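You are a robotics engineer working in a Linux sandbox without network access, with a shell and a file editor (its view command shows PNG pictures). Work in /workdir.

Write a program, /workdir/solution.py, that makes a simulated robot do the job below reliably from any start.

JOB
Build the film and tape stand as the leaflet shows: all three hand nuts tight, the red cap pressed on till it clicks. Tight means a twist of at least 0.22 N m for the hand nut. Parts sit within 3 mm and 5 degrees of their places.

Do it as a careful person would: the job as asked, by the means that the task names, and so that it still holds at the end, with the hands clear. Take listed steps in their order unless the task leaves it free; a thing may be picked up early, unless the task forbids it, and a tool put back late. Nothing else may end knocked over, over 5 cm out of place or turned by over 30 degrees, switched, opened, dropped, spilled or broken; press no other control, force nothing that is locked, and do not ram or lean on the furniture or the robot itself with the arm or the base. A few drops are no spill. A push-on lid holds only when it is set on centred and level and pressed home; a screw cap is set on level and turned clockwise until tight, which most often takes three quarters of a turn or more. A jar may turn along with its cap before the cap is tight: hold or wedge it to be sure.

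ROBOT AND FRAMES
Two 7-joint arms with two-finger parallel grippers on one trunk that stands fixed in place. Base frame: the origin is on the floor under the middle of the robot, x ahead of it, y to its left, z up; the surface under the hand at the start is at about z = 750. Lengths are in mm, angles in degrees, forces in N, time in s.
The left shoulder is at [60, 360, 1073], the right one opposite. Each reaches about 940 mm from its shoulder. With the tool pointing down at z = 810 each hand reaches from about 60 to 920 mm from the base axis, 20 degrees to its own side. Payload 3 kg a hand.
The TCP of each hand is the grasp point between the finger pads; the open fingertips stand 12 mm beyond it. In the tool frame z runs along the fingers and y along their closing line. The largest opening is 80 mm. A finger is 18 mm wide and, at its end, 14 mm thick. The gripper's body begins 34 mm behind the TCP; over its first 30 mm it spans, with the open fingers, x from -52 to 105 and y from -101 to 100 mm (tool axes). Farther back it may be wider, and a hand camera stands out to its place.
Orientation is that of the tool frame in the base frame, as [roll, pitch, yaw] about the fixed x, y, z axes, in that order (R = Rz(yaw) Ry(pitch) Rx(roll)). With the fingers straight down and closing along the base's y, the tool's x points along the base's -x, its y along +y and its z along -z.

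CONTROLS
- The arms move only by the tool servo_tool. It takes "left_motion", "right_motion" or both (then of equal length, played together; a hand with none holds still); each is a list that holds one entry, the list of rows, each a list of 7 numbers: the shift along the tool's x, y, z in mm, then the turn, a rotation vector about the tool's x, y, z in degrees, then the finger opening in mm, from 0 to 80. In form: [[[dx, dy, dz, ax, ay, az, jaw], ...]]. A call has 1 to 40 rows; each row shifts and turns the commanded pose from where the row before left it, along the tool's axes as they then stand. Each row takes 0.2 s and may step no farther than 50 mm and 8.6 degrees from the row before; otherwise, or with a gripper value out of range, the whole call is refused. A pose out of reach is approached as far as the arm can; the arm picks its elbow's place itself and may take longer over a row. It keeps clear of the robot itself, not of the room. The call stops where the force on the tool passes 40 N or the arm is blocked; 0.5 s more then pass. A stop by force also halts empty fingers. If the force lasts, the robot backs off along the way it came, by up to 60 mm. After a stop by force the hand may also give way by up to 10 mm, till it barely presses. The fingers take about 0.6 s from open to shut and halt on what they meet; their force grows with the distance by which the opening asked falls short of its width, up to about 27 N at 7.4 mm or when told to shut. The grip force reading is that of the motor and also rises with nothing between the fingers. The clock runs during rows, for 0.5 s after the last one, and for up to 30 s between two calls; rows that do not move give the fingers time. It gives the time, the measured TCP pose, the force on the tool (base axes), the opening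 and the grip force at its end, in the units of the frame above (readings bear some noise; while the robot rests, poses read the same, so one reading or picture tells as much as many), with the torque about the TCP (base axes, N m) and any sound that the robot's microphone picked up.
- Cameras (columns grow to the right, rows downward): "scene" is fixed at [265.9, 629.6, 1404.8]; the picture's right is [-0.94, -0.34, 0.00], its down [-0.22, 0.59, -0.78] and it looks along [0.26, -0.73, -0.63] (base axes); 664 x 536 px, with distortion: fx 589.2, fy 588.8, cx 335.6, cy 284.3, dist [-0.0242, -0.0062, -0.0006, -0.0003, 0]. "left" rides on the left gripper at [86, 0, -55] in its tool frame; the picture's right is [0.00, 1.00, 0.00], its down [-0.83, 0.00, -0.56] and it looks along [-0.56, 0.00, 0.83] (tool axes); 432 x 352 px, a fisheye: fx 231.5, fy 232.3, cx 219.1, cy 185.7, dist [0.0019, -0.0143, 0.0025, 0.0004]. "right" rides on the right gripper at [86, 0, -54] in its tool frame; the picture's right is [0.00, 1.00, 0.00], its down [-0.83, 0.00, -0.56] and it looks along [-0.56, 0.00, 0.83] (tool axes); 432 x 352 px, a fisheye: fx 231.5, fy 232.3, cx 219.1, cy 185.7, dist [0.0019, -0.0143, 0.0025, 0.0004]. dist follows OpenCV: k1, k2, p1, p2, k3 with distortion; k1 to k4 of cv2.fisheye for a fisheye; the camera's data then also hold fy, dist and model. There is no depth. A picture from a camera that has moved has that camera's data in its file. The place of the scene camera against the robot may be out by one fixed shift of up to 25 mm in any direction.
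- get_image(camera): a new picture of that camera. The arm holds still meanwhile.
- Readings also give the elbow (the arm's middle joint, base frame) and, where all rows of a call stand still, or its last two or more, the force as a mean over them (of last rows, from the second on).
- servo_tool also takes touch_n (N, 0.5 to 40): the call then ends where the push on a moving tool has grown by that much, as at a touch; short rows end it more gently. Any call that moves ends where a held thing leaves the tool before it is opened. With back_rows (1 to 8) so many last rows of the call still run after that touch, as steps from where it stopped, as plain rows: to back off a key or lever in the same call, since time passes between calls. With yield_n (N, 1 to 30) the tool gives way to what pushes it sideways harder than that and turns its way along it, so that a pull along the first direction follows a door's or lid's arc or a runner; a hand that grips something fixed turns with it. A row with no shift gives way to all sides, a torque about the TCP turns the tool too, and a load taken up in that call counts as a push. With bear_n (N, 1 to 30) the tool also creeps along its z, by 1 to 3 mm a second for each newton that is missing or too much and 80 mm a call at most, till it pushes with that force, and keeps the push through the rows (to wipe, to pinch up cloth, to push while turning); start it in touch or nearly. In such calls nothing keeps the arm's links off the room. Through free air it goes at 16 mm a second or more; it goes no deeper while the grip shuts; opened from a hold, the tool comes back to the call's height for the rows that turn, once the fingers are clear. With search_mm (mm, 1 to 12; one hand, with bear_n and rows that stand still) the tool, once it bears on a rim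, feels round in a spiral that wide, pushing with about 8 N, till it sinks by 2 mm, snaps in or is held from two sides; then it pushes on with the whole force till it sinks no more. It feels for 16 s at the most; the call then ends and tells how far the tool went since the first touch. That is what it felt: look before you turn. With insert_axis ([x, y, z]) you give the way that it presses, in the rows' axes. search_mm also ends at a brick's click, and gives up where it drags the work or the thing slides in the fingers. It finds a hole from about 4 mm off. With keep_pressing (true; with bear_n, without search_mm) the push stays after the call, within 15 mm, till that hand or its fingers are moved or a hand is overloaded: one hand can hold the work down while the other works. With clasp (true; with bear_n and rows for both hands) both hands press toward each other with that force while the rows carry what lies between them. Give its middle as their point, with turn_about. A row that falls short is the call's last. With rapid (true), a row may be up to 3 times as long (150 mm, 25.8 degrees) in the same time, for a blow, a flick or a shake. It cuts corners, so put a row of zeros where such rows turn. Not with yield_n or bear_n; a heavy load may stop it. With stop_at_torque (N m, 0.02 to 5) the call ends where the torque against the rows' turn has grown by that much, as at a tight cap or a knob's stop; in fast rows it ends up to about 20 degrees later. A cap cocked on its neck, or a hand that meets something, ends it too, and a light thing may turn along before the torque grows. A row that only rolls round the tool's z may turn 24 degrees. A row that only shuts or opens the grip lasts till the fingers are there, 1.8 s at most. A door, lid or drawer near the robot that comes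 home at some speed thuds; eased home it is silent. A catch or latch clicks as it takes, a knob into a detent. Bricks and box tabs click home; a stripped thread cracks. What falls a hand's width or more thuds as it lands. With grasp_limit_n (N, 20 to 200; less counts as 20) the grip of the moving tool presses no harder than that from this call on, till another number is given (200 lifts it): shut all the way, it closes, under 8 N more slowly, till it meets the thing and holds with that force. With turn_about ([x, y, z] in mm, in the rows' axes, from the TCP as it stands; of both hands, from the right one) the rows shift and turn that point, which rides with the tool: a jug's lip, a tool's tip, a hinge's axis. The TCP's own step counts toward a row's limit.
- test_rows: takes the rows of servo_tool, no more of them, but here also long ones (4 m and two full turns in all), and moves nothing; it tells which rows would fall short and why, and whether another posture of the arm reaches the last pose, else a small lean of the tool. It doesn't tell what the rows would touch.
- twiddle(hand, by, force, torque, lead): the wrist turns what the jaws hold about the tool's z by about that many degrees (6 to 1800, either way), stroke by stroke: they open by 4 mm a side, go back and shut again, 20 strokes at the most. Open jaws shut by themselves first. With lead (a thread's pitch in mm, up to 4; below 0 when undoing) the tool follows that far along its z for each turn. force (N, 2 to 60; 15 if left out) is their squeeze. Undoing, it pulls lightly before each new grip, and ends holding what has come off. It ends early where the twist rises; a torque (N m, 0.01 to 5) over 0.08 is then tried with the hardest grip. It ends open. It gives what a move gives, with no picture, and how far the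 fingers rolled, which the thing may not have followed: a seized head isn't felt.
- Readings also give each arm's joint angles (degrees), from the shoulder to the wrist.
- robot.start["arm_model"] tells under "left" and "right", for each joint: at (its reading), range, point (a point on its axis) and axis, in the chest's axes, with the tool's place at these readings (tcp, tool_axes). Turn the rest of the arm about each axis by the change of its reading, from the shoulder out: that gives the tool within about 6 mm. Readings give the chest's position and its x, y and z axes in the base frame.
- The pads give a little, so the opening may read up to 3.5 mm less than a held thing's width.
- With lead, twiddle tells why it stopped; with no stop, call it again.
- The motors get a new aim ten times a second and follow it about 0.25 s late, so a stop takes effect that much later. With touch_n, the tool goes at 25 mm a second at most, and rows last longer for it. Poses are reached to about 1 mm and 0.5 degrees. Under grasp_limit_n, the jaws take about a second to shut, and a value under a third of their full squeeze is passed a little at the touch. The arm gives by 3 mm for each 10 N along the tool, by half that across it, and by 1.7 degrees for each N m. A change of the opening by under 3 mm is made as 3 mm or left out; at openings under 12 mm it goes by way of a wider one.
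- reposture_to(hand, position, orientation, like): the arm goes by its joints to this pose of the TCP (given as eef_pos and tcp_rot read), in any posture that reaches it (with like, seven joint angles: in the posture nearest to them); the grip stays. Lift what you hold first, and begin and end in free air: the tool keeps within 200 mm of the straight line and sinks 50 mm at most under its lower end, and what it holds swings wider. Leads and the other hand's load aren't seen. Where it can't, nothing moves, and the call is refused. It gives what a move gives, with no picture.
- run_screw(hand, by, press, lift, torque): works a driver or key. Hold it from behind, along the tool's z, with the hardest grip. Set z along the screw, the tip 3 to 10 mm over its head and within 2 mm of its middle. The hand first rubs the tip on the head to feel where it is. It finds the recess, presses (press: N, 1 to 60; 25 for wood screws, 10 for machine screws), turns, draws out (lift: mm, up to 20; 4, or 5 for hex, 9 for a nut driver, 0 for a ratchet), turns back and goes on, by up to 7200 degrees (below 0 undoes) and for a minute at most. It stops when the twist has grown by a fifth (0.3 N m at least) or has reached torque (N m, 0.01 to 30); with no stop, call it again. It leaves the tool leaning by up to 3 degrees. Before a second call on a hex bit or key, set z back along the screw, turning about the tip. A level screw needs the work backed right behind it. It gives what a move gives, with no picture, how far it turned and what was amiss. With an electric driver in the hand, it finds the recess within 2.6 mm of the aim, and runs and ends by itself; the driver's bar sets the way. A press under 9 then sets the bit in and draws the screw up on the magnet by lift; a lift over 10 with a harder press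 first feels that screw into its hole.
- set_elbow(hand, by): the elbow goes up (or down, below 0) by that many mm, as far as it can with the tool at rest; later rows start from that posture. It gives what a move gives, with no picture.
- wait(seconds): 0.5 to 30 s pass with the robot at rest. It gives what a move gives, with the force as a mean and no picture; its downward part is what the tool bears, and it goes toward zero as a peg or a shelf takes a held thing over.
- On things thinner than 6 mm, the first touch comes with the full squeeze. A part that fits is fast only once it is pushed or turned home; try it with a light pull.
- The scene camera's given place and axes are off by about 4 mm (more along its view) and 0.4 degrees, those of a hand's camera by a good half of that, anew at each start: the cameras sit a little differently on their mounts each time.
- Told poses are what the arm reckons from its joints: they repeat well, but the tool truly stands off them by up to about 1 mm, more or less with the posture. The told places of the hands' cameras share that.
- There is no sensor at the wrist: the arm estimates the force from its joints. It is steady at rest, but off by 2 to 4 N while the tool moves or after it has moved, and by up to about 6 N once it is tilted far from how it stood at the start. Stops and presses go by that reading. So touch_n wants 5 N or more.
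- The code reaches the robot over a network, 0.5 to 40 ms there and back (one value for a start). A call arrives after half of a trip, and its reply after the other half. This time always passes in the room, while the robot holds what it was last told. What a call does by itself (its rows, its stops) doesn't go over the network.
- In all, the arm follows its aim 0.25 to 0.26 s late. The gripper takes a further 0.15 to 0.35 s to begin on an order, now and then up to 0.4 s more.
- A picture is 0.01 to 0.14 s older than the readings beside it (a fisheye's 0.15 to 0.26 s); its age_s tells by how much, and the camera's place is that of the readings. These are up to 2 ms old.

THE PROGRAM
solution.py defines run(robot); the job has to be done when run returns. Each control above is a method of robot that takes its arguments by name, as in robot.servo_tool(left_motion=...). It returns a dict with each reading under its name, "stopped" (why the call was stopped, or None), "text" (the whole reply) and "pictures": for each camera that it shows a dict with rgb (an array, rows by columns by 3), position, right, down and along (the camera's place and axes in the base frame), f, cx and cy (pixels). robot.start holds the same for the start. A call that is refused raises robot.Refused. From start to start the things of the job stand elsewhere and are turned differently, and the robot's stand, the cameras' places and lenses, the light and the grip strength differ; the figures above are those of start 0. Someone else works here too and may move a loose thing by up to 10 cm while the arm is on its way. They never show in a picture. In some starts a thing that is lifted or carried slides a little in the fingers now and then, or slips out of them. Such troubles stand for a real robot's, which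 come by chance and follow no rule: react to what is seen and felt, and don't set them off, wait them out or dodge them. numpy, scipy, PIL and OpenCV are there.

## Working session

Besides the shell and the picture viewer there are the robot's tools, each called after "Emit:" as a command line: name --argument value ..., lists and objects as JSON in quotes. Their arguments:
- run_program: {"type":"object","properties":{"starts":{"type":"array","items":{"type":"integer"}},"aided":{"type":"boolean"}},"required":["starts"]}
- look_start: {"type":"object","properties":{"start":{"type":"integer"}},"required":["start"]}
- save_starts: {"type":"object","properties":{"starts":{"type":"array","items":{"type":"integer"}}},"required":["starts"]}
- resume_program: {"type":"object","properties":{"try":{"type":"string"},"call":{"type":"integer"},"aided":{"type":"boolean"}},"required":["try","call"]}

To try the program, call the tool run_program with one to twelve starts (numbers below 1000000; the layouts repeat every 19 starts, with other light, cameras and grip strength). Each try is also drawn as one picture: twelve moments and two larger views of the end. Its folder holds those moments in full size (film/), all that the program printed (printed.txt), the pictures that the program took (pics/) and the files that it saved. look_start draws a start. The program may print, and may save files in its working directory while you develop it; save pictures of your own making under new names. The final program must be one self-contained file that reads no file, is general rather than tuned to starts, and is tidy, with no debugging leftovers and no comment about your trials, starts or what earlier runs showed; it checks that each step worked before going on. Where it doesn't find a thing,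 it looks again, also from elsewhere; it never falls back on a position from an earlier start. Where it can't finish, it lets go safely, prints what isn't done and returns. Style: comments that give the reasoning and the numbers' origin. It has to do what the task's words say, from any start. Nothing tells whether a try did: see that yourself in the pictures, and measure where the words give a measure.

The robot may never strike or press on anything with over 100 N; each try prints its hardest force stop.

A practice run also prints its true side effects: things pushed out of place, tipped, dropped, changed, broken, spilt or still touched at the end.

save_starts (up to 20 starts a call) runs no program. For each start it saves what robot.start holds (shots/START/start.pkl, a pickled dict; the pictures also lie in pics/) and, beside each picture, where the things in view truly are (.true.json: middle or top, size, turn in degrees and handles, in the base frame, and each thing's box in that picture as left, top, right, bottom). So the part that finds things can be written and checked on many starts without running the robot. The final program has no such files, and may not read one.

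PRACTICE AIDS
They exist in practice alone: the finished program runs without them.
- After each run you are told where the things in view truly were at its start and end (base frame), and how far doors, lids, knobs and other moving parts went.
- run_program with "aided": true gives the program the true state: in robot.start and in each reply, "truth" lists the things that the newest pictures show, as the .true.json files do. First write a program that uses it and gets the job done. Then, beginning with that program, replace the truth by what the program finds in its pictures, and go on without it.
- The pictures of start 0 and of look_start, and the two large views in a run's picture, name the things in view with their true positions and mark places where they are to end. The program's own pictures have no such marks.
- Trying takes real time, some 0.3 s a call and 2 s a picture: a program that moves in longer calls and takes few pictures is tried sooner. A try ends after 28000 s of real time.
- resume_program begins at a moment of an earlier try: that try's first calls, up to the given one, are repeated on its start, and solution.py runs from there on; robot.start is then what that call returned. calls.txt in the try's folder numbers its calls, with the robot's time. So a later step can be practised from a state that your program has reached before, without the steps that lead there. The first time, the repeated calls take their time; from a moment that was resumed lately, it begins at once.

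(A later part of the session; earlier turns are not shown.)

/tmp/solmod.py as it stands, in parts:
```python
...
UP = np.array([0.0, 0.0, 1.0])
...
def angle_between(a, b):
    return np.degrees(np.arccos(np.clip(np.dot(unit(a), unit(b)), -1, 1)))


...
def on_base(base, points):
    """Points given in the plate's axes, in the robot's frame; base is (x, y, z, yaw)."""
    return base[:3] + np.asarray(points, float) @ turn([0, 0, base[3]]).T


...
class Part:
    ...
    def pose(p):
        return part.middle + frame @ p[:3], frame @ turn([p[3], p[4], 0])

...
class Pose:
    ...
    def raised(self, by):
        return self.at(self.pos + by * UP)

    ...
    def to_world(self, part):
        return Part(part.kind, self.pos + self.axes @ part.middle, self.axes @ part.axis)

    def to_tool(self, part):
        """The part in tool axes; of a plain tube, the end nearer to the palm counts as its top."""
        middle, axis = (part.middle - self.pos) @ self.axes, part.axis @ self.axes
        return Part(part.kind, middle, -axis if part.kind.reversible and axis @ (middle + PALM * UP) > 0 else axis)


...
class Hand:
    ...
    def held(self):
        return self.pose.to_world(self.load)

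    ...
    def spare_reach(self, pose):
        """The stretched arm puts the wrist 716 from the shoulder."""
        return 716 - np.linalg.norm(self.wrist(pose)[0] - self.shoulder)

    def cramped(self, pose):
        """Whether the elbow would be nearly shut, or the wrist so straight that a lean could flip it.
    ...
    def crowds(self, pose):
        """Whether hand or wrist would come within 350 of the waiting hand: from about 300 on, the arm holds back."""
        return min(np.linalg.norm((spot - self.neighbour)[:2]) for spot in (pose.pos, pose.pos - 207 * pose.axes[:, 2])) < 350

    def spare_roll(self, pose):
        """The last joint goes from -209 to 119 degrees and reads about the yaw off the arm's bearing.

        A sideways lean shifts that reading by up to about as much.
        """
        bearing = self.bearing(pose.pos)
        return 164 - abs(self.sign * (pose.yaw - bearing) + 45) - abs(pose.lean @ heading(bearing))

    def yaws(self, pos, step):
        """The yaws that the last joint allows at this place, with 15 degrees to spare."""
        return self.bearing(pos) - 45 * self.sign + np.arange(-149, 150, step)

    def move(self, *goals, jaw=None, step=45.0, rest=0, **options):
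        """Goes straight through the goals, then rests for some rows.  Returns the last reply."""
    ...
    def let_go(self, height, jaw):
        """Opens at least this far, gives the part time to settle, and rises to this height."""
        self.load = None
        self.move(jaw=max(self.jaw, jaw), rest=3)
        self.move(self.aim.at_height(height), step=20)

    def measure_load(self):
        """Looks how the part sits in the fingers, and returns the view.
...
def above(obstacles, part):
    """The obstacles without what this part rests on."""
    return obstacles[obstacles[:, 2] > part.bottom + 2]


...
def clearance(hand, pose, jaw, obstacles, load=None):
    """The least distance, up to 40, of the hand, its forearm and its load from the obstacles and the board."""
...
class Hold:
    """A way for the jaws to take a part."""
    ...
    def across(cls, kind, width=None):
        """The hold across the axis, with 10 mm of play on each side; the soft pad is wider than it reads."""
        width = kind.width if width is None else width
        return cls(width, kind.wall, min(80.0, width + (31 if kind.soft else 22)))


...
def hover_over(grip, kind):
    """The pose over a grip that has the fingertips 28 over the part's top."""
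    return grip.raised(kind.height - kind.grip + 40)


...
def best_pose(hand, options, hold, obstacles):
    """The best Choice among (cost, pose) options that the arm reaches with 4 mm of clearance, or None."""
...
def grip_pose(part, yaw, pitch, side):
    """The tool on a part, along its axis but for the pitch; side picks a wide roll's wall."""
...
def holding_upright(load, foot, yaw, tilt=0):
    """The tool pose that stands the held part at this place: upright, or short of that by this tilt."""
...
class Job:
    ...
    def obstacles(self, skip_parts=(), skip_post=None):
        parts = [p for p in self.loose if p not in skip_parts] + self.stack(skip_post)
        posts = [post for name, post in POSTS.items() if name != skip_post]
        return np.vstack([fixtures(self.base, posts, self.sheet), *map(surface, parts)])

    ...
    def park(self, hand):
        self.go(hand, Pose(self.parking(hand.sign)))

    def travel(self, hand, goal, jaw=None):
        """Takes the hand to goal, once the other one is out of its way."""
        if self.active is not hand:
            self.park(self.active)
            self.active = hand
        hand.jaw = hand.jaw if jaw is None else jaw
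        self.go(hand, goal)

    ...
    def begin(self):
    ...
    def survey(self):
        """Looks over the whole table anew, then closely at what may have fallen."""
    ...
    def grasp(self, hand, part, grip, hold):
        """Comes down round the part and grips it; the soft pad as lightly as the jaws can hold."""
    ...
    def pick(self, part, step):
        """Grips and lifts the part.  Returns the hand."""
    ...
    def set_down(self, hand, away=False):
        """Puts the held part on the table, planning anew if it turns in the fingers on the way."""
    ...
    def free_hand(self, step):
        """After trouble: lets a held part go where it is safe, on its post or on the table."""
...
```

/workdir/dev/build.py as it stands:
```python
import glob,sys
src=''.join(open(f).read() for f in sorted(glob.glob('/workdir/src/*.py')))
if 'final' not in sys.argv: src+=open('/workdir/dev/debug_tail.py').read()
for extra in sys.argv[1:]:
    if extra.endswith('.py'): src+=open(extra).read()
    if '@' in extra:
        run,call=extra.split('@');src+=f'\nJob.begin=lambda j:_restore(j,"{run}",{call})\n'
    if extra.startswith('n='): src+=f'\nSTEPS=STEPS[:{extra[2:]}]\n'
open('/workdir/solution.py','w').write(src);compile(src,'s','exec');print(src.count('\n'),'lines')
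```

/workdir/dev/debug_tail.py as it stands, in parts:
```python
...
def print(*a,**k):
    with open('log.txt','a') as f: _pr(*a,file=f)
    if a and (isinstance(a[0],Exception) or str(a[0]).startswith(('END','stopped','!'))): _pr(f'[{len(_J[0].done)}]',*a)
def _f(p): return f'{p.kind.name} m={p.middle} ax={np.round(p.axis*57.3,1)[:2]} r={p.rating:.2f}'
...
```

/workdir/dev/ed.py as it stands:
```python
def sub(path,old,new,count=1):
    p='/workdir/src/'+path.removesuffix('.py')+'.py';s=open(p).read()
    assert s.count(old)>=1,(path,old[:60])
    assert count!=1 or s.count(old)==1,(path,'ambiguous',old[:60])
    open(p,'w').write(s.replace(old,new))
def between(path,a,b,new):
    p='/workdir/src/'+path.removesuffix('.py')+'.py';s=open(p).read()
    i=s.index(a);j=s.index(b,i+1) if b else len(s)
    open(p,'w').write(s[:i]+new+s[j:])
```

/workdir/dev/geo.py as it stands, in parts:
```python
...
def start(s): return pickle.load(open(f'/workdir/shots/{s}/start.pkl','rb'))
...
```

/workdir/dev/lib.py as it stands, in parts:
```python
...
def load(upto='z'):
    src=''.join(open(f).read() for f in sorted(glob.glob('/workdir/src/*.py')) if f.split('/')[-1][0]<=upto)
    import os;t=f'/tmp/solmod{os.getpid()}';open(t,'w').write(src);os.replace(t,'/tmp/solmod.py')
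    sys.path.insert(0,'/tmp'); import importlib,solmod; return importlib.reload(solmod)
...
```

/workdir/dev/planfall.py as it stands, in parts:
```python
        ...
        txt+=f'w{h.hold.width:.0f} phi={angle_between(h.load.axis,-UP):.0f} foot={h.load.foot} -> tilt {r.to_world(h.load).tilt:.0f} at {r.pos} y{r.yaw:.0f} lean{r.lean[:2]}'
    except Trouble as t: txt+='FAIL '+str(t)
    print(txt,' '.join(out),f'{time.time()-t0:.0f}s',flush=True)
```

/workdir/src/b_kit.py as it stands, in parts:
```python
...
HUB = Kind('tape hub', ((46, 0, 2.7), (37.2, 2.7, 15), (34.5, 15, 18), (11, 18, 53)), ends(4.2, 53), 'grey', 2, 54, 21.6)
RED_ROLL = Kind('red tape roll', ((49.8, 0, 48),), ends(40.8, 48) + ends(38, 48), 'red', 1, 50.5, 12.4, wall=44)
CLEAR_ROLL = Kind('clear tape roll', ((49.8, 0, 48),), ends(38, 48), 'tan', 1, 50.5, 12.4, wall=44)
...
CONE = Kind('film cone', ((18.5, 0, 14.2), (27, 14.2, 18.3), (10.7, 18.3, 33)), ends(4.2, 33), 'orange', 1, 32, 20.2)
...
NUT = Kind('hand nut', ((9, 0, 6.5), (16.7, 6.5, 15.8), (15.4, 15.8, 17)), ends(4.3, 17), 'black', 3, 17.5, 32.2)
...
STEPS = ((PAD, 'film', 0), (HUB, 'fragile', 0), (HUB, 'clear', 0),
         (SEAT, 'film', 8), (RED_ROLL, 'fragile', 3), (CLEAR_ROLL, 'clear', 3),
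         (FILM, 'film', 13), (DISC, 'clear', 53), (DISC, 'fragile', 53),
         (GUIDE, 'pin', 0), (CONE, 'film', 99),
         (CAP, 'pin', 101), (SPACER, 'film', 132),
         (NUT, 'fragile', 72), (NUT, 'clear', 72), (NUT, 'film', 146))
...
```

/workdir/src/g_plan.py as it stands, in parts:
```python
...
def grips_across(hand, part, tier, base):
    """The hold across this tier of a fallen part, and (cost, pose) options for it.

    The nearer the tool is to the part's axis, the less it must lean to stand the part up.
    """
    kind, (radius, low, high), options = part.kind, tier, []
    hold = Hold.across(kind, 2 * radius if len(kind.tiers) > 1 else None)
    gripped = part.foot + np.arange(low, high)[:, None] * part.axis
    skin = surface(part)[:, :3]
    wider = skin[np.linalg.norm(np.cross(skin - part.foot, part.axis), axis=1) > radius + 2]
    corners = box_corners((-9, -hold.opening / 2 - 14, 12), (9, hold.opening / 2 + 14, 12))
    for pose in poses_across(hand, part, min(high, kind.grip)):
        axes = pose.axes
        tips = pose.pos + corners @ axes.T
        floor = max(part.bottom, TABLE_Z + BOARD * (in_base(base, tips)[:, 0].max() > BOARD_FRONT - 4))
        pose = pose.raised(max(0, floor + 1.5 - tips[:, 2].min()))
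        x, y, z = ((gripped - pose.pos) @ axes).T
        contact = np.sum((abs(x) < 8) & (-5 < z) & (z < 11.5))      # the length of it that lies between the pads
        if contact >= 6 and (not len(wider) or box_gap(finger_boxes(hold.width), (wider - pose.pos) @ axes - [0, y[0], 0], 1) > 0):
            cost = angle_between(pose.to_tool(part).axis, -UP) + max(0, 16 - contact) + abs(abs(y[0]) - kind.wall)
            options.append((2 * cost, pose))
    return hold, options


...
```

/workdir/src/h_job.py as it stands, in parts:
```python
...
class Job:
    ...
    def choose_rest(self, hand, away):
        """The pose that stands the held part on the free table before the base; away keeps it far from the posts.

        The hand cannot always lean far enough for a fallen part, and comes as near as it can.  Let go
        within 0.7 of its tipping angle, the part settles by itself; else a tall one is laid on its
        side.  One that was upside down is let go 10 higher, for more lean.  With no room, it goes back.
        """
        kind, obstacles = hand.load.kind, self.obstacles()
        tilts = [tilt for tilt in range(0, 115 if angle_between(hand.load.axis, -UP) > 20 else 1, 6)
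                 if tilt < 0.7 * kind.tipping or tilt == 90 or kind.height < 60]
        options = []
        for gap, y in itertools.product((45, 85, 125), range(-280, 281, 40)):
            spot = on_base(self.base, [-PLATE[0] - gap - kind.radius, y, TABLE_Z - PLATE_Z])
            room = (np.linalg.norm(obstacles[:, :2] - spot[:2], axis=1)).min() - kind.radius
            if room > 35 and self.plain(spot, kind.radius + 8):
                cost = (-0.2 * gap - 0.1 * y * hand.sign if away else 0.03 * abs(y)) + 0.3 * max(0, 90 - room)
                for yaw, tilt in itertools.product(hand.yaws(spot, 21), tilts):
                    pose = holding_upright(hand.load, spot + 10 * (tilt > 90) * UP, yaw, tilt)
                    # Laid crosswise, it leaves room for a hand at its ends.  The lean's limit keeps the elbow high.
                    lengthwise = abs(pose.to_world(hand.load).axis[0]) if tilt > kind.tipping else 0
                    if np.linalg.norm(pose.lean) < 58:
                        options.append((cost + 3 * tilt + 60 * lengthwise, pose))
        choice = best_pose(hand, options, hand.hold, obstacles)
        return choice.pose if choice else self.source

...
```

```bash
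cd /workdir && cat > /tmp/e1.py <<'E'
from ed import *
sub('g_plan','''    The nearer the tool is to the part's axis, the less it must lean to stand the part up.
''','''    The nearer the tool is to the part's axis, the less it must lean to stand the part up.  It can
    lean by 58 degrees for that, but by only 32 where the camera sinks toward the table by a low part.
''')
sub('g_plan','''            cost = angle_between(pose.to_tool(part).axis, -UP) + max(0, 16 - contact) + abs(abs(y[0]) - kind.wall)
''','''            axis = pose.to_tool(part).axis
            lean = angle_between(axis, -UP)
            short = max(0, lean - (58 if axis[0] > 0 or high > 50 else 32))
            cost = 0.3 * lean + 1.5 * short + max(0, 16 - contact) + abs(abs(y[0]) - kind.wall)
''')
sub('h_job','''        tilts = [tilt for tilt in range(0, 115 if angle_between(hand.load.axis, -UP) > 20 else 1, 6)
                 if tilt < 0.7 * kind.tipping or tilt == 90 or kind.height < 60]
''','''        tilts = [tilt for tilt in (*range(0, 109, 6), 180) if tilt < 0.7 * kind.tipping or tilt == 90 or kind.height < 60]
        tilts = tilts if angle_between(hand.load.axis, -UP) > 20 else [0]
''')
sub('h_job','spot + 10 * (tilt > 90) * UP','spot + 10 * (90 < tilt < 180) * UP')
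E
dev/py /tmp/e1.py; dev/py -u dev/planfall.py 1 hub,125,12  nut,180,4 nut,90,2  cone,180,2 cone,138,2 cone,59,2 cap,180,2 cap,90,2 black,90,3| cut -c1-220
```

```text
tape hub t125 [-161.  -87.] w18 phi=90 foot=[ 0.  9. 28.] -> tilt 48 at [383.5 -31.5 811. ] y45 lean[-29.7 -29.7] hub:r(181,y70,p36,s265) 4s
tape hub t125 [-105.  225.] w22 phi=81 foot=[46.  -0.  12.5] -> tilt 36 at [ 271.1 -101.3  818.4] y-152 lean[-21.3  39.6] hub:l(147,y11,p44,s221) 4s
tape hub t125 [ 111. -317.] w18 phi=90 foot=[ 0.  9. 28.] -> tilt 48 at [281.5  36.  811. ] y60 lean[-20.8 -36.5] CLEAR roll:r(-5,y-1,p0,s196) down[-213.  -40.] hub:r(181,y-55,p45,s224) 4s
tape hub t125 [ 133. -278.] w18 phi=90 foot=[ 0.  9. 28.] -> tilt 48 at [284.8  -0.3 811. ] y36 lean[-33.8 -25. ] CLEAR guide:r(-3,y-1,p0,s150) down[-196.  -80.] hub:r(171,y29,p35,s130) 4s
tape hub t125 [ -99. -444.] FAIL no hand gets at the tape hub  5s
tape hub t125 [-125.  125.] w18 phi=90 foot=[-0.  9. 28.] -> tilt 48 at [352.4 -33.9 811. ] y-60 lean[-21.1  36.3] hub:l(181,y-64,p40,s297) 5s
tape hub t125 [-154.  -16.] w22 phi=81 foot=[46.  -0.  12.5] -> tilt 36 at [271.7 -52.3 818.4] y-149 lean[-23.3  38.5] hub:l(154,y-128,p44,s199) 4s
tape hub t125 [ 76. 377.] w18 phi=90 foot=[-0.  9. 28.] -> tilt 48 at [302.9 -34.9 811. ] y-65 lean[-17.8  38. ] hub:l(179,y-53,p45,s257) 5s
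tape hub t125 [ -46. -445.] w18 phi=90 foot=[ 0.  9. 28.] -> tilt 48 at [383.5 -31.5 811. ] y45 lean[-29.7 -29.7] hub:r(178,y88,p40,s117) 4s
tape hub t125 [ 137. -142.] w22 phi=86 foot=[45.   0.  10.8] -> tilt 42 at [324.8 -22.  819.8] y134 lean[31.9 30.3] CLEAR cone:r(9,y-40,p0,s111) down[-212. -200.] hub:r(171,y106,p39,s101) 5s
tape hub t125 [-188. -218.] FAIL no hand gets at the tape hub  6s
tape hub t125 [ 38. 306.] FAIL no hand gets at the tape hub  7s
hand nut t180 [-131. -195.] w33 phi=180 foot=[-0.  -0.  -3.5] -> tilt 180 at [321.3 -40.  763.5] y31 lean[ 0. -0.] nut:r(500,y23,p0,s431) 4s
hand nut t180 [-82.  69.] FAIL no hand gets at the hand nut  1s
hand nut t180 [-186.  -10.] w33 phi=160 foot=[-0.4 -0.  -1.1] -> tilt 108 at [371.3  81.1 780.4] y-89 lean[52.   0.9] nut:l(447,y-193,p20,s211) 5s
hand nut t180 [-162.    5.] w33 phi=168 foot=[-0.4 -0.  -1.8] -> tilt 180 at [321.3 -40.  765.1] y1 lean[  0.2 -12. ] nut:l(458,y13,p12,s309) 4s
hand nut t90 [118.  23.] w33 phi=64 foot=[-5.3  0.   9.3] -> tilt 30 at [320.7 -39.4 765.1] y136 lean[-23.7 -24.4] nut:r(93,y144,p26,s80) 8s
hand nut t90 [205. -89.] w33 phi=90 foot=[3.8 0.  6. ] -> tilt 66 at [ 401.2 -419.   769.6] y96 lean[23.9  2.5] nut:r(271,y16,p0,s121) 6s
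film cone t180 [-165.  210.] w37 phi=160 foot=[1.3 0.  3.6] -> tilt 102 at [360.3 -53.7 791. ] y-101 lean[ 57.  -10.8] cone:l(444,y-202,p20,s303) 3s
film cone t180 [ -47. -241.] w37 phi=168 foot=[ 0.8 -0.   3.7] -> tilt 180 at [361.  -40.  786.8] y216 lean[-7.   9.7] cone:r(481,y213,p12,s285) 3s
film cone t138 [ 194. -269.] w37 phi=112 foot=[0.6 0.  4.6] -> tilt 72 at [351.  -36.6 774.4] y91 lean[-40.   -0.5] cone:r(271,y86,p26,s144) 4s
film cone t138 [ 114. -126.] w37 phi=138 foot=[-1.5  0.   4.4] -> tilt 90 at [411.   12.3 781. ] y90 lean[-48.    0.4] cone:r(374,y-39,p0,s75) 4s
film cone t59 [ -3. 424.] w21 phi=71 foot=[-29.6   0.   15.6] -> tilt 18 at [365.4 -87.  788.8] y-145 lean[ 30.2 -43.5] cone:l(124,y-167,p12,s310) 4s
film cone t59 [ 178. -435.] w21 phi=59 foot=[-25.7   0.   21.5] -> tilt 6 at [409.9  11.2 785.4] y132 lean[-39.7 -35.1] cone:r(86,y199,p0,s45) 5s
pin cap t180 [-105.  314.] w17 phi=141 foot=[-2.8  0.   3.5] -> tilt 180 at [429.2 -40.  769.5] y-52 lean[30.9 23.9] cap:l(431,y-52,p39,s211) 7s
pin cap t180 [ 115. -426.] w17 phi=154 foot=[1.9 0.  3.8] -> tilt 108 at [329.3 -76.  774.3] y89 lean[-46.    0.7] cap:r(415,y71,p26,s211) 3s
pin cap t90 [ -10. -335.] w17 phi=64 foot=[-2.6  0.  12.9] -> tilt 30 at [426.2 -35.9 766.5] y126 lean[-27.5 -19.9] cap:r(96,y170,p26,s147) 6s
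pin cap t90 [ 46. 325.] w17 phi=78 foot=[-5.9 -0.  10.8] -> tilt 42 at [430.2   8.8 768.1] y-48 lean[27.  23.9] cap:l(113,y-6,p12,s222) 7s
black film roll t90 [-93. 254.] w55 phi=90 foot=[-87.5   0.    6. ] -> tilt 90 at [360.1 167.5 783.9] y-90 lean[ 0. -0.] roll:l(156,y0,p0,s386) 1s
black film roll t90 [-187.  417.] w55 phi=46 foot=[62.4  0.  68.6] -> tilt 0 at [315.1 -36.7 842.5] y-147 lean[-25.1  38.6] roll:l(31,y-76,p44,s415) 1s
black film roll t90 [-138.  157.] w55 phi=90 foot=[-87.5  -0.    6. ] -> tilt 90 at [310.6 -72.5 783.9] y-90 lean[ 0. -0.] roll:l(159,y-65,p0,s420) 1s
```

```bash
cd /workdir && sed -e "s/    except Trouble as t: txt+='FAIL '+str(t)/    except Trouble as t:\n        txt+='FAIL ax'+str(p.axis)\n        ob=np.vstack([above(J.obstacles(skip_parts=[p]),p),surface(p)-[0,0,0,4]])\n        for h in J.hands:\n            for c,q in grips_by_faces(h,p)[1][2:12:1]: txt+=f'\\\\n   {h.side} y{q.yaw:.0f} reach{h.spare_reach(q):.0f} roll{h.spare_roll(q):.0f} cr{h.cramped(q)} crowd{h.crowds(q)} gap{shaft_clearance(h,q,80,ob):.0f}'/" dev/planfall.py > /tmp/pf.py; dev/py -u /tmp/pf.py 1 hub,125,12 | grep -A20 FAIL | grep -v "phi=" | awk 'NR%2==1 || /FAIL/' | cut -c1-100
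```

```text
tape hub t125 [ -99. -444.] FAIL ax[-0.6  0.5 -0.6]
   left y-121 reach-76 roll120 crFalse crowdTrue gap8
   left y-124 reach-52 roll125 crFalse crowdTrue gap8
   left y-128 reach-34 roll131 crFalse crowdTrue gap8
   left y-131 reach-22 roll137 crFalse crowdTrue gap8
   left y-134 reach-16 roll139 crFalse crowdTrue gap8
   right y-121 reach477 roll8 crTrue crowdFalse gap8
   right y-124 reach477 roll13 crTrue crowdFalse gap8
   right y-128 reach477 roll-1 crTrue crowdFalse gap8
   right y-131 reach470 roll-15 crTrue crowdFalse gap8
   right y-134 reach453 roll-29 crTrue crowdFalse gap8  5s
tape hub t125 [-188. -218.] FAIL ax[-0.8 -0.1 -0.6]
   left y-79 reach55 roll96 crFalse crowdTrue gap8
   left y-82 reach96 roll103 crFalse crowdTrue gap8
   left y-85 reach134 roll110 crFalse crowdTrue gap8
   left y-88 reach165 roll118 crTrue crowdTrue gap8
   left y-92 reach189 roll126 crTrue crowdTrue gap8
   right y-79 reach511 roll10 crTrue crowdFalse gap8
   right y-82 reach509 roll17 crTrue crowdFalse gap8
   right y-85 reach511 roll9 crTrue crowdFalse gap8
   right y-88 reach510 roll-6 crTrue crowdFalse gap8
   right y-92 reach498 roll-21 crTrue crowdFalse gap8  6s
tape hub t125 [ 38. 306.] FAIL ax[-0.8  0.1 -0.6]
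   left y88 reach298 roll-10 crTrue crowdFalse gap8
   left y85 reach308 roll5 crTrue crowdFalse gap8
   left y82 reach312 roll19 crTrue crowdFalse gap8
   left y78 reach313 roll19 crTrue crowdFalse gap8
   left y75 reach309 roll12 crTrue crowdFalse gap8
   right y88 reach101 roll146 crTrue crowdTrue gap8
   right y85 reach83 roll135 crTrue crowdTrue gap8
   right y82 reach57 roll126 crFalse crowdTrue gap8
   right y78 reach25 roll116 crFalse crowdTrue gap8
   right y75 reach-12 roll108 crFalse crowdTrue gap8
```

```bash
cd /workdir && cat > /tmp/x9.py <<'E'
def _truth(kind):
    T={}
    for d in _LOG[-1:]:
        for t in d['truth'] or ():
            if t['name']==kind.name: T[tuple(t['centre'])]=t.get('tilt')
    return T
def build(self):
    self.begin()
    n=int(abs(self.hands[0].robot.start['left_eef_pos'][0]*10));rng=np.random.default_rng(n)
    others=[(RED_ROLL,90),(NUT,130),(CONE,125),(CLEAR_ROLL,90),(NUT,130),(CONE,125)]
    for kind,T in [(HUB,100),others[rng.integers(len(others))]]:
        step=next(s for s in STEPS if s[0] is kind)
        try:
            cs=[]
            for part in [p for p in self.loose if p.kind is kind]:
              for h in self.hands:
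                c=best_pose(h,[(p,grip_pose(part,y,p,s)) for p in(-44,-38,-32) for y in h.yaws(part.middle,10.6) for s in(1,-1)],Hold.across(kind),above(self.obstacles(skip_parts=[part]),part))
                if c: cs.append((c,part))
            if not cs: print('! no setup',kind.name);continue
            c,part=min(cs,key=lambda c:c[0].cost);h=c.hand
            self.travel(h,hover_over(c.pose,kind),jaw=c.hold.opening);self.grasp(h,part,c.pose,c.hold);self.loose.remove(part);self.source=c.pose
            h.move(h.aim.raised(60),step=15,rest=2);h.measure_load()
            obs=self.obstacles();orig=[p.middle.copy() for p in self.loose]
            for k in range(6000):
                spot=(rng.uniform(-180,100),rng.uniform(-300,300));yaw=rng.choice(h.yaws(self.base[:3],10))
                p=holding_upright(h.load,on_base(self.base,[*spot,-8+k/60]),yaw,rng.choice([T,-T]));w=p.to_world(h.load)
                if np.linalg.norm(p.lean)<90 and h.spare_reach(p)>10 and h.spare_roll(p)>10 and not h.cramped(p) and not h.crowds(p) and clearance(h,p,c.hold.opening,obs)>8 and np.linalg.norm(obs[:,:2]-w.middle[:2],axis=1).min()>kind.size+15: break
            else: print('! no drop');self.set_down(h);continue
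            self.travel(h,p);print('! drop',kind.name,np.round(spot),round(h.held.bottom),round(h.held.tilt),p.lean);h.let_go(p.pos[2]+70,c.hold.opening)
            need=True
            for k in range(6):
                try:
                    if need: self.survey();need=False
                    parts=[p for p in self.loose if p.kind is kind and not any(np.linalg.norm(p.middle-o)<10 for o in orig)]
                    if not parts: print('! not found',_truth(kind));break
                    print('! found',_f(parts[0]),round(parts[0].tilt),_truth(kind))
                    if parts[0].tilt<12: break
                    h=self.pick(parts[0],step);a=angle_between(h.load.axis,-UP);print('! held',round(a),'w',h.width)
                    self.set_down(h)
                except Trouble as t:
                    print(t);self.free_hand(step);need=True
                    if 'no hand' in str(t): break
        except Trouble as t: print(t);self.active.let_go(1000,80)
    self.park(self.active)
Job.build=build
E
python3 dev/build.py /tmp/x9.py
```

```text
2114 lines
```

Emit:
run_program --starts '[77,78,81,82,89,91]' --aided true

```text
start 77: the program ran to its end; ended at 462 s after 186 calls; force stops 0; side effects: none; picture: runs/046_start77/film.png
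truly, at the start (base frame, mm): tape hub middle [493.0, 206.0, 782.0], turned -170.0 degrees; clear tape roll middle [730.0, 335.0, 780.0], turned -88.0 degrees; cover disc middle [468.0, -286.0, 763.0], turned -68.0 degrees; tape hub middle [491.0, 345.0, 782.0], turned -58.0 degrees; red tape roll middle [718.0, 196.0, 780.0], turned -90.0 degrees; cover disc middle [563.0, -409.0, 765.0], turned -90.0 degrees; brake pad middle [760.0, -265.0, 760.0], turned -90.0 degrees; film seat middle [880.0, -357.0, 760.0], turned 73.0 degrees; black film roll middle [665.0, -454.0, 806.0], turned -159.0 degrees; film cone middle [703.0, -175.0, 772.0], turned 89.0 degrees; brass spacer middle [675.0, 57.0, 763.0], turned 80.0 degrees; film guide middle [763.0, -340.0, 806.0], turned -90.0 degrees; pin cap middle [755.0, -140.0, 764.0], turned 13.0 degrees; hand nut middle [733.0, 76.0, 764.0], turned 76.0 degrees; hand nut middle [692.0, -45.0, 764.0], turned 80.0 degrees; hand nut middle [687.0, -102.0, 764.0], turned 133.0 degrees
truly, at the end (base frame, mm): tape hub middle [348.0, -40.0, 773.0], turned -180.0 degrees; clear tape roll middle [730.0, 335.0, 780.0], turned -88.0 degrees; cover disc middle [468.0, -286.0, 763.0], turned -68.0 degrees; tape hub middle [491.0, 345.0, 782.0], turned -58.0 degrees; red tape roll middle [338.0, 163.0, 774.0], turned -12.0 degrees; cover disc middle [563.0, -409.0, 765.0], turned -90.0 degrees; brake pad middle [760.0, -265.0, 760.0], turned -90.0 degrees; film seat middle [880.0, -357.0, 760.0], turned 73.0 degrees; black film roll middle [665.0, -454.0, 806.0], turned -159.0 degrees; film cone middle [703.0, -175.0, 772.0], turned 89.0 degrees; brass spacer middle [675.0, 57.0, 763.0], turned 80.0 degrees; film guide middle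 [763.0, -340.0, 806.0], turned -90.0 degrees; pin cap middle [755.0, -140.0, 764.0], turned 13.0 degrees; hand nut middle [733.0, 76.0, 764.0], turned 76.0 degrees; hand nut middle [692.0, -45.0, 764.0], turned 80.0 degrees; hand nut middle [687.0, -102.0, 764.0], turned 133.0 degrees
[0] ! drop tape hub [-171.  172.] 796 100 [-54.7  11.8   0. ]
[0] ! not found {(413.0, 165.0, 773.0): 124, (491.0, 345.0, 782.0): 7}
[0] ! drop red tape roll [-174.   -3.] 783 90 [46.3 23.6 -0. ]
[0] ! found red tape roll m=[418.4 -89.3 799.6] ax=[-50.4 -27.3] r=1.02 90 {(418.0, -88.0, 800.0): 90}
[0] ! held 90 w 47.9
[0] ! found red tape roll m=[337.9 162.3 773.7] ax=[-0.1  0. ] r=1.13 0 {(338.0, 163.0, 774.0): 0}
[0] END t 461.6 calls 186 pics 72 cpu 164

start 78: the program ran to its end; ended at 486 s after 193 calls; force stops 0; side effects: none; picture: runs/046_start78/film.png
truly, at the start (base frame, mm): tape hub middle [584.0, 320.0, 782.0], turned 12.0 degrees; clear tape roll middle [768.0, 378.0, 780.0], turned -90.0 degrees; cover disc middle [522.0, -226.0, 763.0], turned -3.0 degrees; tape hub middle [569.0, 456.0, 781.0], turned 26.0 degrees; red tape roll middle [768.0, 246.0, 780.0], turned -90.0 degrees; cover disc middle [613.0, -359.0, 765.0], turned -90.0 degrees; brake pad middle [851.0, -372.0, 759.0], turned 91.0 degrees; film seat middle [733.0, -295.0, 766.0], turned -90.0 degrees; black film roll middle [739.0, -398.0, 806.0], turned 172.0 degrees; film cone middle [723.0, -208.0, 772.0], turned -90.0 degrees; brass spacer middle [769.0, -137.0, 763.0], turned 44.0 degrees; film guide middle [813.0, -290.0, 806.0], turned -90.0 degrees; pin cap middle [791.0, -87.0, 764.0], turned -161.0 degrees; hand nut middle [802.0, 37.0, 764.0], turned -159.0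 degrees; hand nut middle [765.0, -39.0, 764.0], turned -134.0 degrees; hand nut middle [797.0, 120.0, 764.0], turned 15.0 degrees
truly, at the end (base frame, mm): tape hub middle [584.0, 320.0, 782.0], turned 12.0 degrees; clear tape roll middle [768.0, 378.0, 780.0], turned -90.0 degrees; cover disc middle [522.0, -226.0, 763.0], turned -3.0 degrees; tape hub middle [387.0, 16.0, 776.0], turned -31.0 degrees; red tape roll middle [768.0, 246.0, 780.0], turned -90.0 degrees; cover disc middle [613.0, -359.0, 765.0], turned -90.0 degrees; brake pad middle [851.0, -372.0, 759.0], turned 91.0 degrees; film seat middle [733.0, -295.0, 766.0], turned -90.0 degrees; black film roll middle [739.0, -398.0, 806.0], turned 172.0 degrees; film cone middle [450.0, 170.0, 766.0], turned -138.0 degrees; brass spacer middle [769.0, -137.0, 763.0], turned 44.0 degrees; film guide middle [813.0, -290.0, 806.0], turned -90.0 degrees; pin cap middle [791.0, -87.0, 764.0], turned -161.0 degrees; hand nut middle [802.0, 37.0, 764.0], turned -159.0 degrees; hand nut middle [765.0, -39.0, 764.0], turned -134.0 degrees; hand nut middle [797.0, 120.0, 764.0], turned 15.0 degrees
[0] ! drop tape hub [-169.  -71.] 801 100 [-50.5  24.3   0. ]
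[0] ! found tape hub m=[454.4 -15.6 772.7] ax=[ 0.1 47.7] r=1.03 124 {(584.0, 320.0, 782.0): 0, (456.0, -16.0, 773.0): 124}
[0] the tape hub is no longer where it was
[0] ! found tape hub m=[448.9 -29.5 772.3] ax=[ 4.2 47.5] r=1.01 124 {(584.0, 320.0, 782.0): 0, (451.0, -30.0, 773.0): 124}
[0] ! held 80 w 20.1
[0] ! found tape hub m=[387.8  15.8 775.3] ax=[0.  0.2] r=0.99 0 {(584.0, 320.0, 782.0): 0, (387.0, 16.0, 776.0): 0}
[0] ! no drop
[0] END t 486.0 calls 193 pics 73 cpu 176

start 81: the program ran to its end; ended at 203 s after 97 calls; force stops 0; side effects: none; picture: runs/046_start81/film.png
truly, at the start (base frame, mm): tape hub middle [417.0, 121.0, 780.0], turned -46.0 degrees; clear tape roll middle [681.0, 241.0, 780.0], turned -68.0 degrees; cover disc middle [513.0, -385.0, 765.0], turned -90.0 degrees; tape hub middle [480.0, 294.0, 782.0], turned -150.0 degrees; red tape roll middle [668.0, 96.0, 780.0], turned -90.0 degrees; cover disc middle [513.0, -509.0, 765.0], turned -90.0 degrees; brake pad middle [710.0, -365.0, 760.0], turned -90.0 degrees; film seat middle [786.0, -502.0, 760.0], turned -24.0 degrees; black film roll middle [608.0, -545.0, 806.0], turned -84.0 degrees; film cone middle [623.0, -358.0, 772.0], turned -90.0 degrees; brass spacer middle [703.0, -306.0, 763.0], turned -54.0 degrees; film guide middle [713.0, -440.0, 806.0], turned -90.0 degrees; pin cap middle [709.0, -169.0, 764.0], turned 127.0 degrees; hand nut middle [690.0, -246.0, 764.0], turned -51.0 degrees; hand nut middle [709.0, -64.0, 764.0], turned -44.0 degrees; hand nut middle [680.0, 8.0, 764.0], turned -86.0 degrees
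truly, at the end (base frame, mm): tape hub middle [417.0, 121.0, 780.0], turned -46.0 degrees; clear tape roll middle [681.0, 241.0, 780.0], turned -68.0 degrees; cover disc middle [513.0, -385.0, 765.0], turned -90.0 degrees; tape hub middle [393.0, 11.0, 774.0], turned 155.0 degrees; red tape roll middle [668.0, 96.0, 780.0], turned -90.0 degrees; cover disc middle [513.0, -509.0, 765.0], turned -90.0 degrees; brake pad middle [710.0, -365.0, 760.0], turned -90.0 degrees; film seat middle [786.0, -502.0, 760.0], turned -24.0 degrees; black film roll middle [608.0, -545.0, 806.0], turned -84.0 degrees; film cone middle [311.0, -141.0, 766.0], turned -83.0 degrees; brass spacer middle [703.0, -306.0, 763.0], turned -54.0 degrees; film guide middle [713.0, -440.0, 806.0], turned -90.0 degrees; pin cap middle [709.0, -169.0, 764.0], turned 127.0 degrees; hand nut middle [690.0, -246.0, 764.0], turned -51.0 degrees; hand nut middle [709.0, -64.0, 764.0], turned -44.0 degrees; hand nut middle [680.0, 8.0, 764.0], turned -86.0 degrees
[0] ! drop tape hub [-170.  129.] 802 100 [-27.   49.2   0. ]
[0] ! found tape hub m=[ 575.3 -613.   779.1] ax=[-6.2 -3.1] r=0.88 7 {(417.0, 121.0, 780.0): 5, (393.0, 11.0, 774.0): 124}
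[0] ! no drop
[0] END t 202.9 calls 97 pics 38 cpu 35

start 82: the program ran to its end; ended at 134 s after 66 calls; force stops 0; side effects: none; picture: runs/046_start82/film.png
truly, at the start (base frame, mm): tape hub middle [476.0, 307.0, 782.0], turned -26.0 degrees; clear tape roll middle [652.0, 454.0, 780.0], turned -76.0 degrees; cover disc middle [502.0, -181.0, 765.0], turned -177.0 degrees; tape hub middle [502.0, 464.0, 782.0], turned -60.0 degrees; red tape roll middle [656.0, 302.0, 780.0], turned 15.0 degrees; cover disc middle [513.0, -309.0, 765.0], turned -90.0 degrees; brake pad middle [811.0, -283.0, 754.0], turned -175.0 degrees; film seat middle [614.0, -249.0, 766.0], turned -175.0 degrees; black film roll middle [626.0, -354.0, 806.0], turned -114.0 degrees; film cone middle [623.0, -158.0, 772.0], turned -90.0 degrees; brass spacer middle [629.0, 1.0, 763.0], turned 56.0 degrees; film guide middle [713.0, -240.0, 806.0], turned -90.0 degrees; pin cap middle [621.0, 168.0, 764.0], turned -19.0 degrees; hand nut middle [690.0, 136.0, 764.0], turned 33.0 degrees; hand nut middle [672.0, 66.0, 764.0], turned 172.0 degrees; hand nut middle [717.0, -22.0, 764.0], turned 159.0 degrees
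truly, at the end (base frame, mm): tape hub middle [477.0, 307.0, 782.0], turned -24.0 degrees; clear tape roll middle [652.0, 454.0, 780.0], turned -76.0 degrees; cover disc middle [502.0, -181.0, 765.0], turned -177.0 degrees; tape hub middle [502.0, 464.0, 782.0], turned -60.0 degrees; red tape roll middle [656.0, 302.0, 780.0], turned 15.0 degrees; cover disc middle [513.0, -309.0, 765.0], turned -90.0 degrees; brake pad middle [811.0, -283.0, 754.0], turned -175.0 degrees; film seat middle [614.0, -249.0, 766.0], turned -175.0 degrees; black film roll middle [626.0, -354.0, 806.0], turned -114.0 degrees; film cone middle [623.0, -158.0, 772.0], turned -90.0 degrees; brass spacer middle [629.0, 1.0, 763.0], turned 56.0 degrees; film guide middle [713.0, -240.0, 806.0], turned -90.0 degrees; pin cap middle [621.0, 168.0, 764.0], turned -19.0 degrees; hand nut middle [690.0, 136.0, 764.0], turned 33.0 degrees; hand nut middle [321.0, 59.0, 758.0], turned 172.0 degrees; hand nut middle [717.0, -22.0, 764.0], turned 159.0 degrees
[0] ! STOP c 47 stopped in row 4 (left hand): the held thing left the tool; the commanded pose is now the measured one
[0] the tape hub has slipped out of the fingers
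[0] ! no drop
[0] END t 134.0 calls 66 pics 21 cpu 15

start 89: the program ran to its end; ended at 425 s after 171 calls; force stops 0; side effects: stand cone on the floor; picture: runs/046_start89/film.png
truly, at the start (base frame, mm): tape hub middle [536.0, 172.0, 782.0], turned -40.0 degrees; clear tape roll middle [718.0, 278.0, 780.0], turned -90.0 degrees; cover disc middle [563.0, -335.0, 765.0], turned -90.0 degrees; tape hub middle [544.0, 311.0, 782.0], turned -87.0 degrees; red tape roll middle [718.0, 146.0, 780.0], turned -90.0 degrees; cover disc middle [563.0, -459.0, 765.0], turned -90.0 degrees; brake pad middle [738.0, -314.0, 760.0], turned -157.0 degrees; film seat middle [817.0, -412.0, 764.0], turned 100.0 degrees; black film roll middle [729.0, -495.0, 806.0], turned -54.0 degrees; film cone middle [697.0, -133.0, 772.0], turned 45.0 degrees; brass spacer middle [712.0, -209.0, 763.0], turned 142.0 degrees; film guide middle [763.0, -390.0, 806.0], turned -90.0 degrees; pin cap middle [700.0, -249.0, 764.0], turned -117.0 degrees; hand nut middle [751.0, -9.0, 764.0], turned -129.0 degrees; hand nut middle [726.0, 55.0, 764.0], turned 135.0 degrees; hand nut middle [698.0, -18.0, 764.0], turned -90.0 degrees
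truly, at the end (base frame, mm): tape hub middle [336.0, -93.0, 776.0], turned -12.0 degrees; clear tape roll middle [718.0, 278.0, 780.0], turned -90.0 degrees; cover disc middle [563.0, -335.0, 765.0], turned -90.0 degrees; tape hub middle [544.0, 311.0, 782.0], turned -87.0 degrees; red tape roll middle [718.0, 146.0, 780.0], turned -90.0 degrees; cover disc middle [563.0, -459.0, 765.0], turned -90.0 degrees; brake pad middle [738.0, -314.0, 760.0], turned -157.0 degrees; film seat middle [817.0, -412.0, 764.0], turned 100.0 degrees; black film roll middle [729.0, -495.0, 806.0], turned -54.0 degrees; film cone middle [99.0, -499.0, 16.0], turned -119.0 degrees; brass spacer middle [712.0, -209.0, 763.0], turned 142.0 degrees; film guide middle [763.0, -390.0, 806.0], turned -90.0 degrees; pin cap middle [700.0, -249.0, 764.0], turned -117.0 degrees; hand nut middle [751.0, -9.0, 764.0], turned -129.0 degrees; hand nut middle [726.0, 55.0, 764.0], turned 135.0 degrees; hand nut middle [698.0, -18.0, 764.0], turned -90.0 degrees
[0] ! drop tape hub [-163.  168.] 794 100 [-23.5  51.2   0. ]
[0] ! found tape hub m=[444.5  94.4 774.1] ax=[42.7 21.4] r=1.16 123 {(444.0, 94.0, 774.0): 124, (544.0, 311.0, 782.0): 0}
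[0] ! held 83 w 21.1
[0] ! found tape hub m=[335.7 -92.3 775.9] ax=[0.  0.2] r=1.03 0 {(336.0, -93.0, 776.0): 0, (544.0, 311.0, 782.0): 0}
[0] ! drop film cone [-164. -299.] 853 125 [35.8 72.3 -0. ]
[0] ! not found {(99.0, -499.0, 16.0): 0}
[0] END t 425.3 calls 171 pics 66 cpu 125

start 91: the program ran to its end; ended at 290 s after 130 calls; force stops 0; side effects: none; picture: runs/046_start91/film.png
truly, at the start (base frame, mm): tape hub middle [573.0, 150.0, 782.0], turned -90.0 degrees; clear tape roll middle [781.0, 296.0, 780.0], turned 146.0 degrees; cover disc middle [563.0, -335.0, 765.0], turned -90.0 degrees; tape hub middle [500.0, 347.0, 782.0], turned 48.0 degrees; red tape roll middle [718.0, 146.0, 780.0], turned -90.0 degrees; cover disc middle [546.0, -485.0, 765.0], turned -42.0 degrees; brake pad middle [858.0, -346.0, 754.0], turned -180.0 degrees; film seat middle [683.0, -395.0, 766.0], turned -90.0 degrees; black film roll middle [735.0, -500.0, 806.0], turned 48.0 degrees; film cone middle [680.0, -114.0, 772.0], turned -82.0 degrees; brass spacer middle [763.0, -159.0, 763.0], turned 100.0 degrees; film guide middle [763.0, -390.0, 806.0], turned -90.0 degrees; pin cap middle [742.0, -224.0, 764.0], turned -26.0 degrees; hand nut middle [683.0, 55.0, 764.0], turned -90.0 degrees; hand nut middle [741.0, 54.0, 764.0], turned 120.0 degrees; hand nut middle [757.0, -39.0, 764.0], turned 94.0 degrees
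truly, at the end (base frame, mm): tape hub middle [573.0, 150.0, 782.0], turned -90.0 degrees; clear tape roll middle [781.0, 296.0, 780.0], turned 146.0 degrees; cover disc middle [563.0, -335.0, 765.0], turned -90.0 degrees; tape hub middle [529.0, 411.0, 776.0], turned 44.0 degrees; red tape roll middle [335.0, -79.0, 774.0], turned -93.0 degrees; cover disc middle [546.0, -485.0, 765.0], turned -42.0 degrees; film seat middle [683.0, -395.0, 766.0], turned -90.0 degrees; black film roll middle [735.0, -500.0, 806.0], turned 48.0 degrees; film cone middle [680.0, -114.0, 772.0], turned -82.0 degrees; brass spacer middle [763.0, -159.0, 763.0], turned 100.0 degrees; pin cap middle [742.0, -224.0, 764.0], turned -26.0 degrees; hand nut middle [683.0, 55.0, 764.0], turned -90.0 degrees; hand nut middle [741.0, 54.0, 764.0], turned 120.0 degrees; hand nut middle [757.0, -39.0, 764.0], turned 94.0 degrees; teal t-shirt middle [371.0, -686.0, 787.0], its own corners (two of the hem, then the upper outer ends) [[370.0, -766.0, 752.0], [359.0, -692.0, 751.0], [464.0, -637.0, 751.0], [288.0, -740.0, 751.0]], the middle of its top edge [384.0, -602.0, 755.0], 19% lying open; washcloth middle [580.0, -648.0, 772.0], its own corners [[569.0, -696.0, 753.0], [641.0, -608.0, 753.0], [546.0, -627.0, 789.0], [487.0, -718.0, 753.0]], 28% lying open
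[0] the jaws missed the tape hub
[0] ! drop red tape roll [-164.  150.] 760 90 [-32.5  32.8   0. ]
[0] ! found red tape roll m=[430.9  95.3 799.1] ax=[-10.2 -56.3] r=1.05 88 {(430.0, 97.0, 800.0): 90}
[0] ! held 90 w 48.0
[0] ! found red tape roll m=[335.6 -77.8 774.5] ax=[-0.3 -2.2] r=1.11 2 {(335.0, -79.0, 774.0): 0}
[0] END t 289.8 calls 130 pics 49 cpu 47
```

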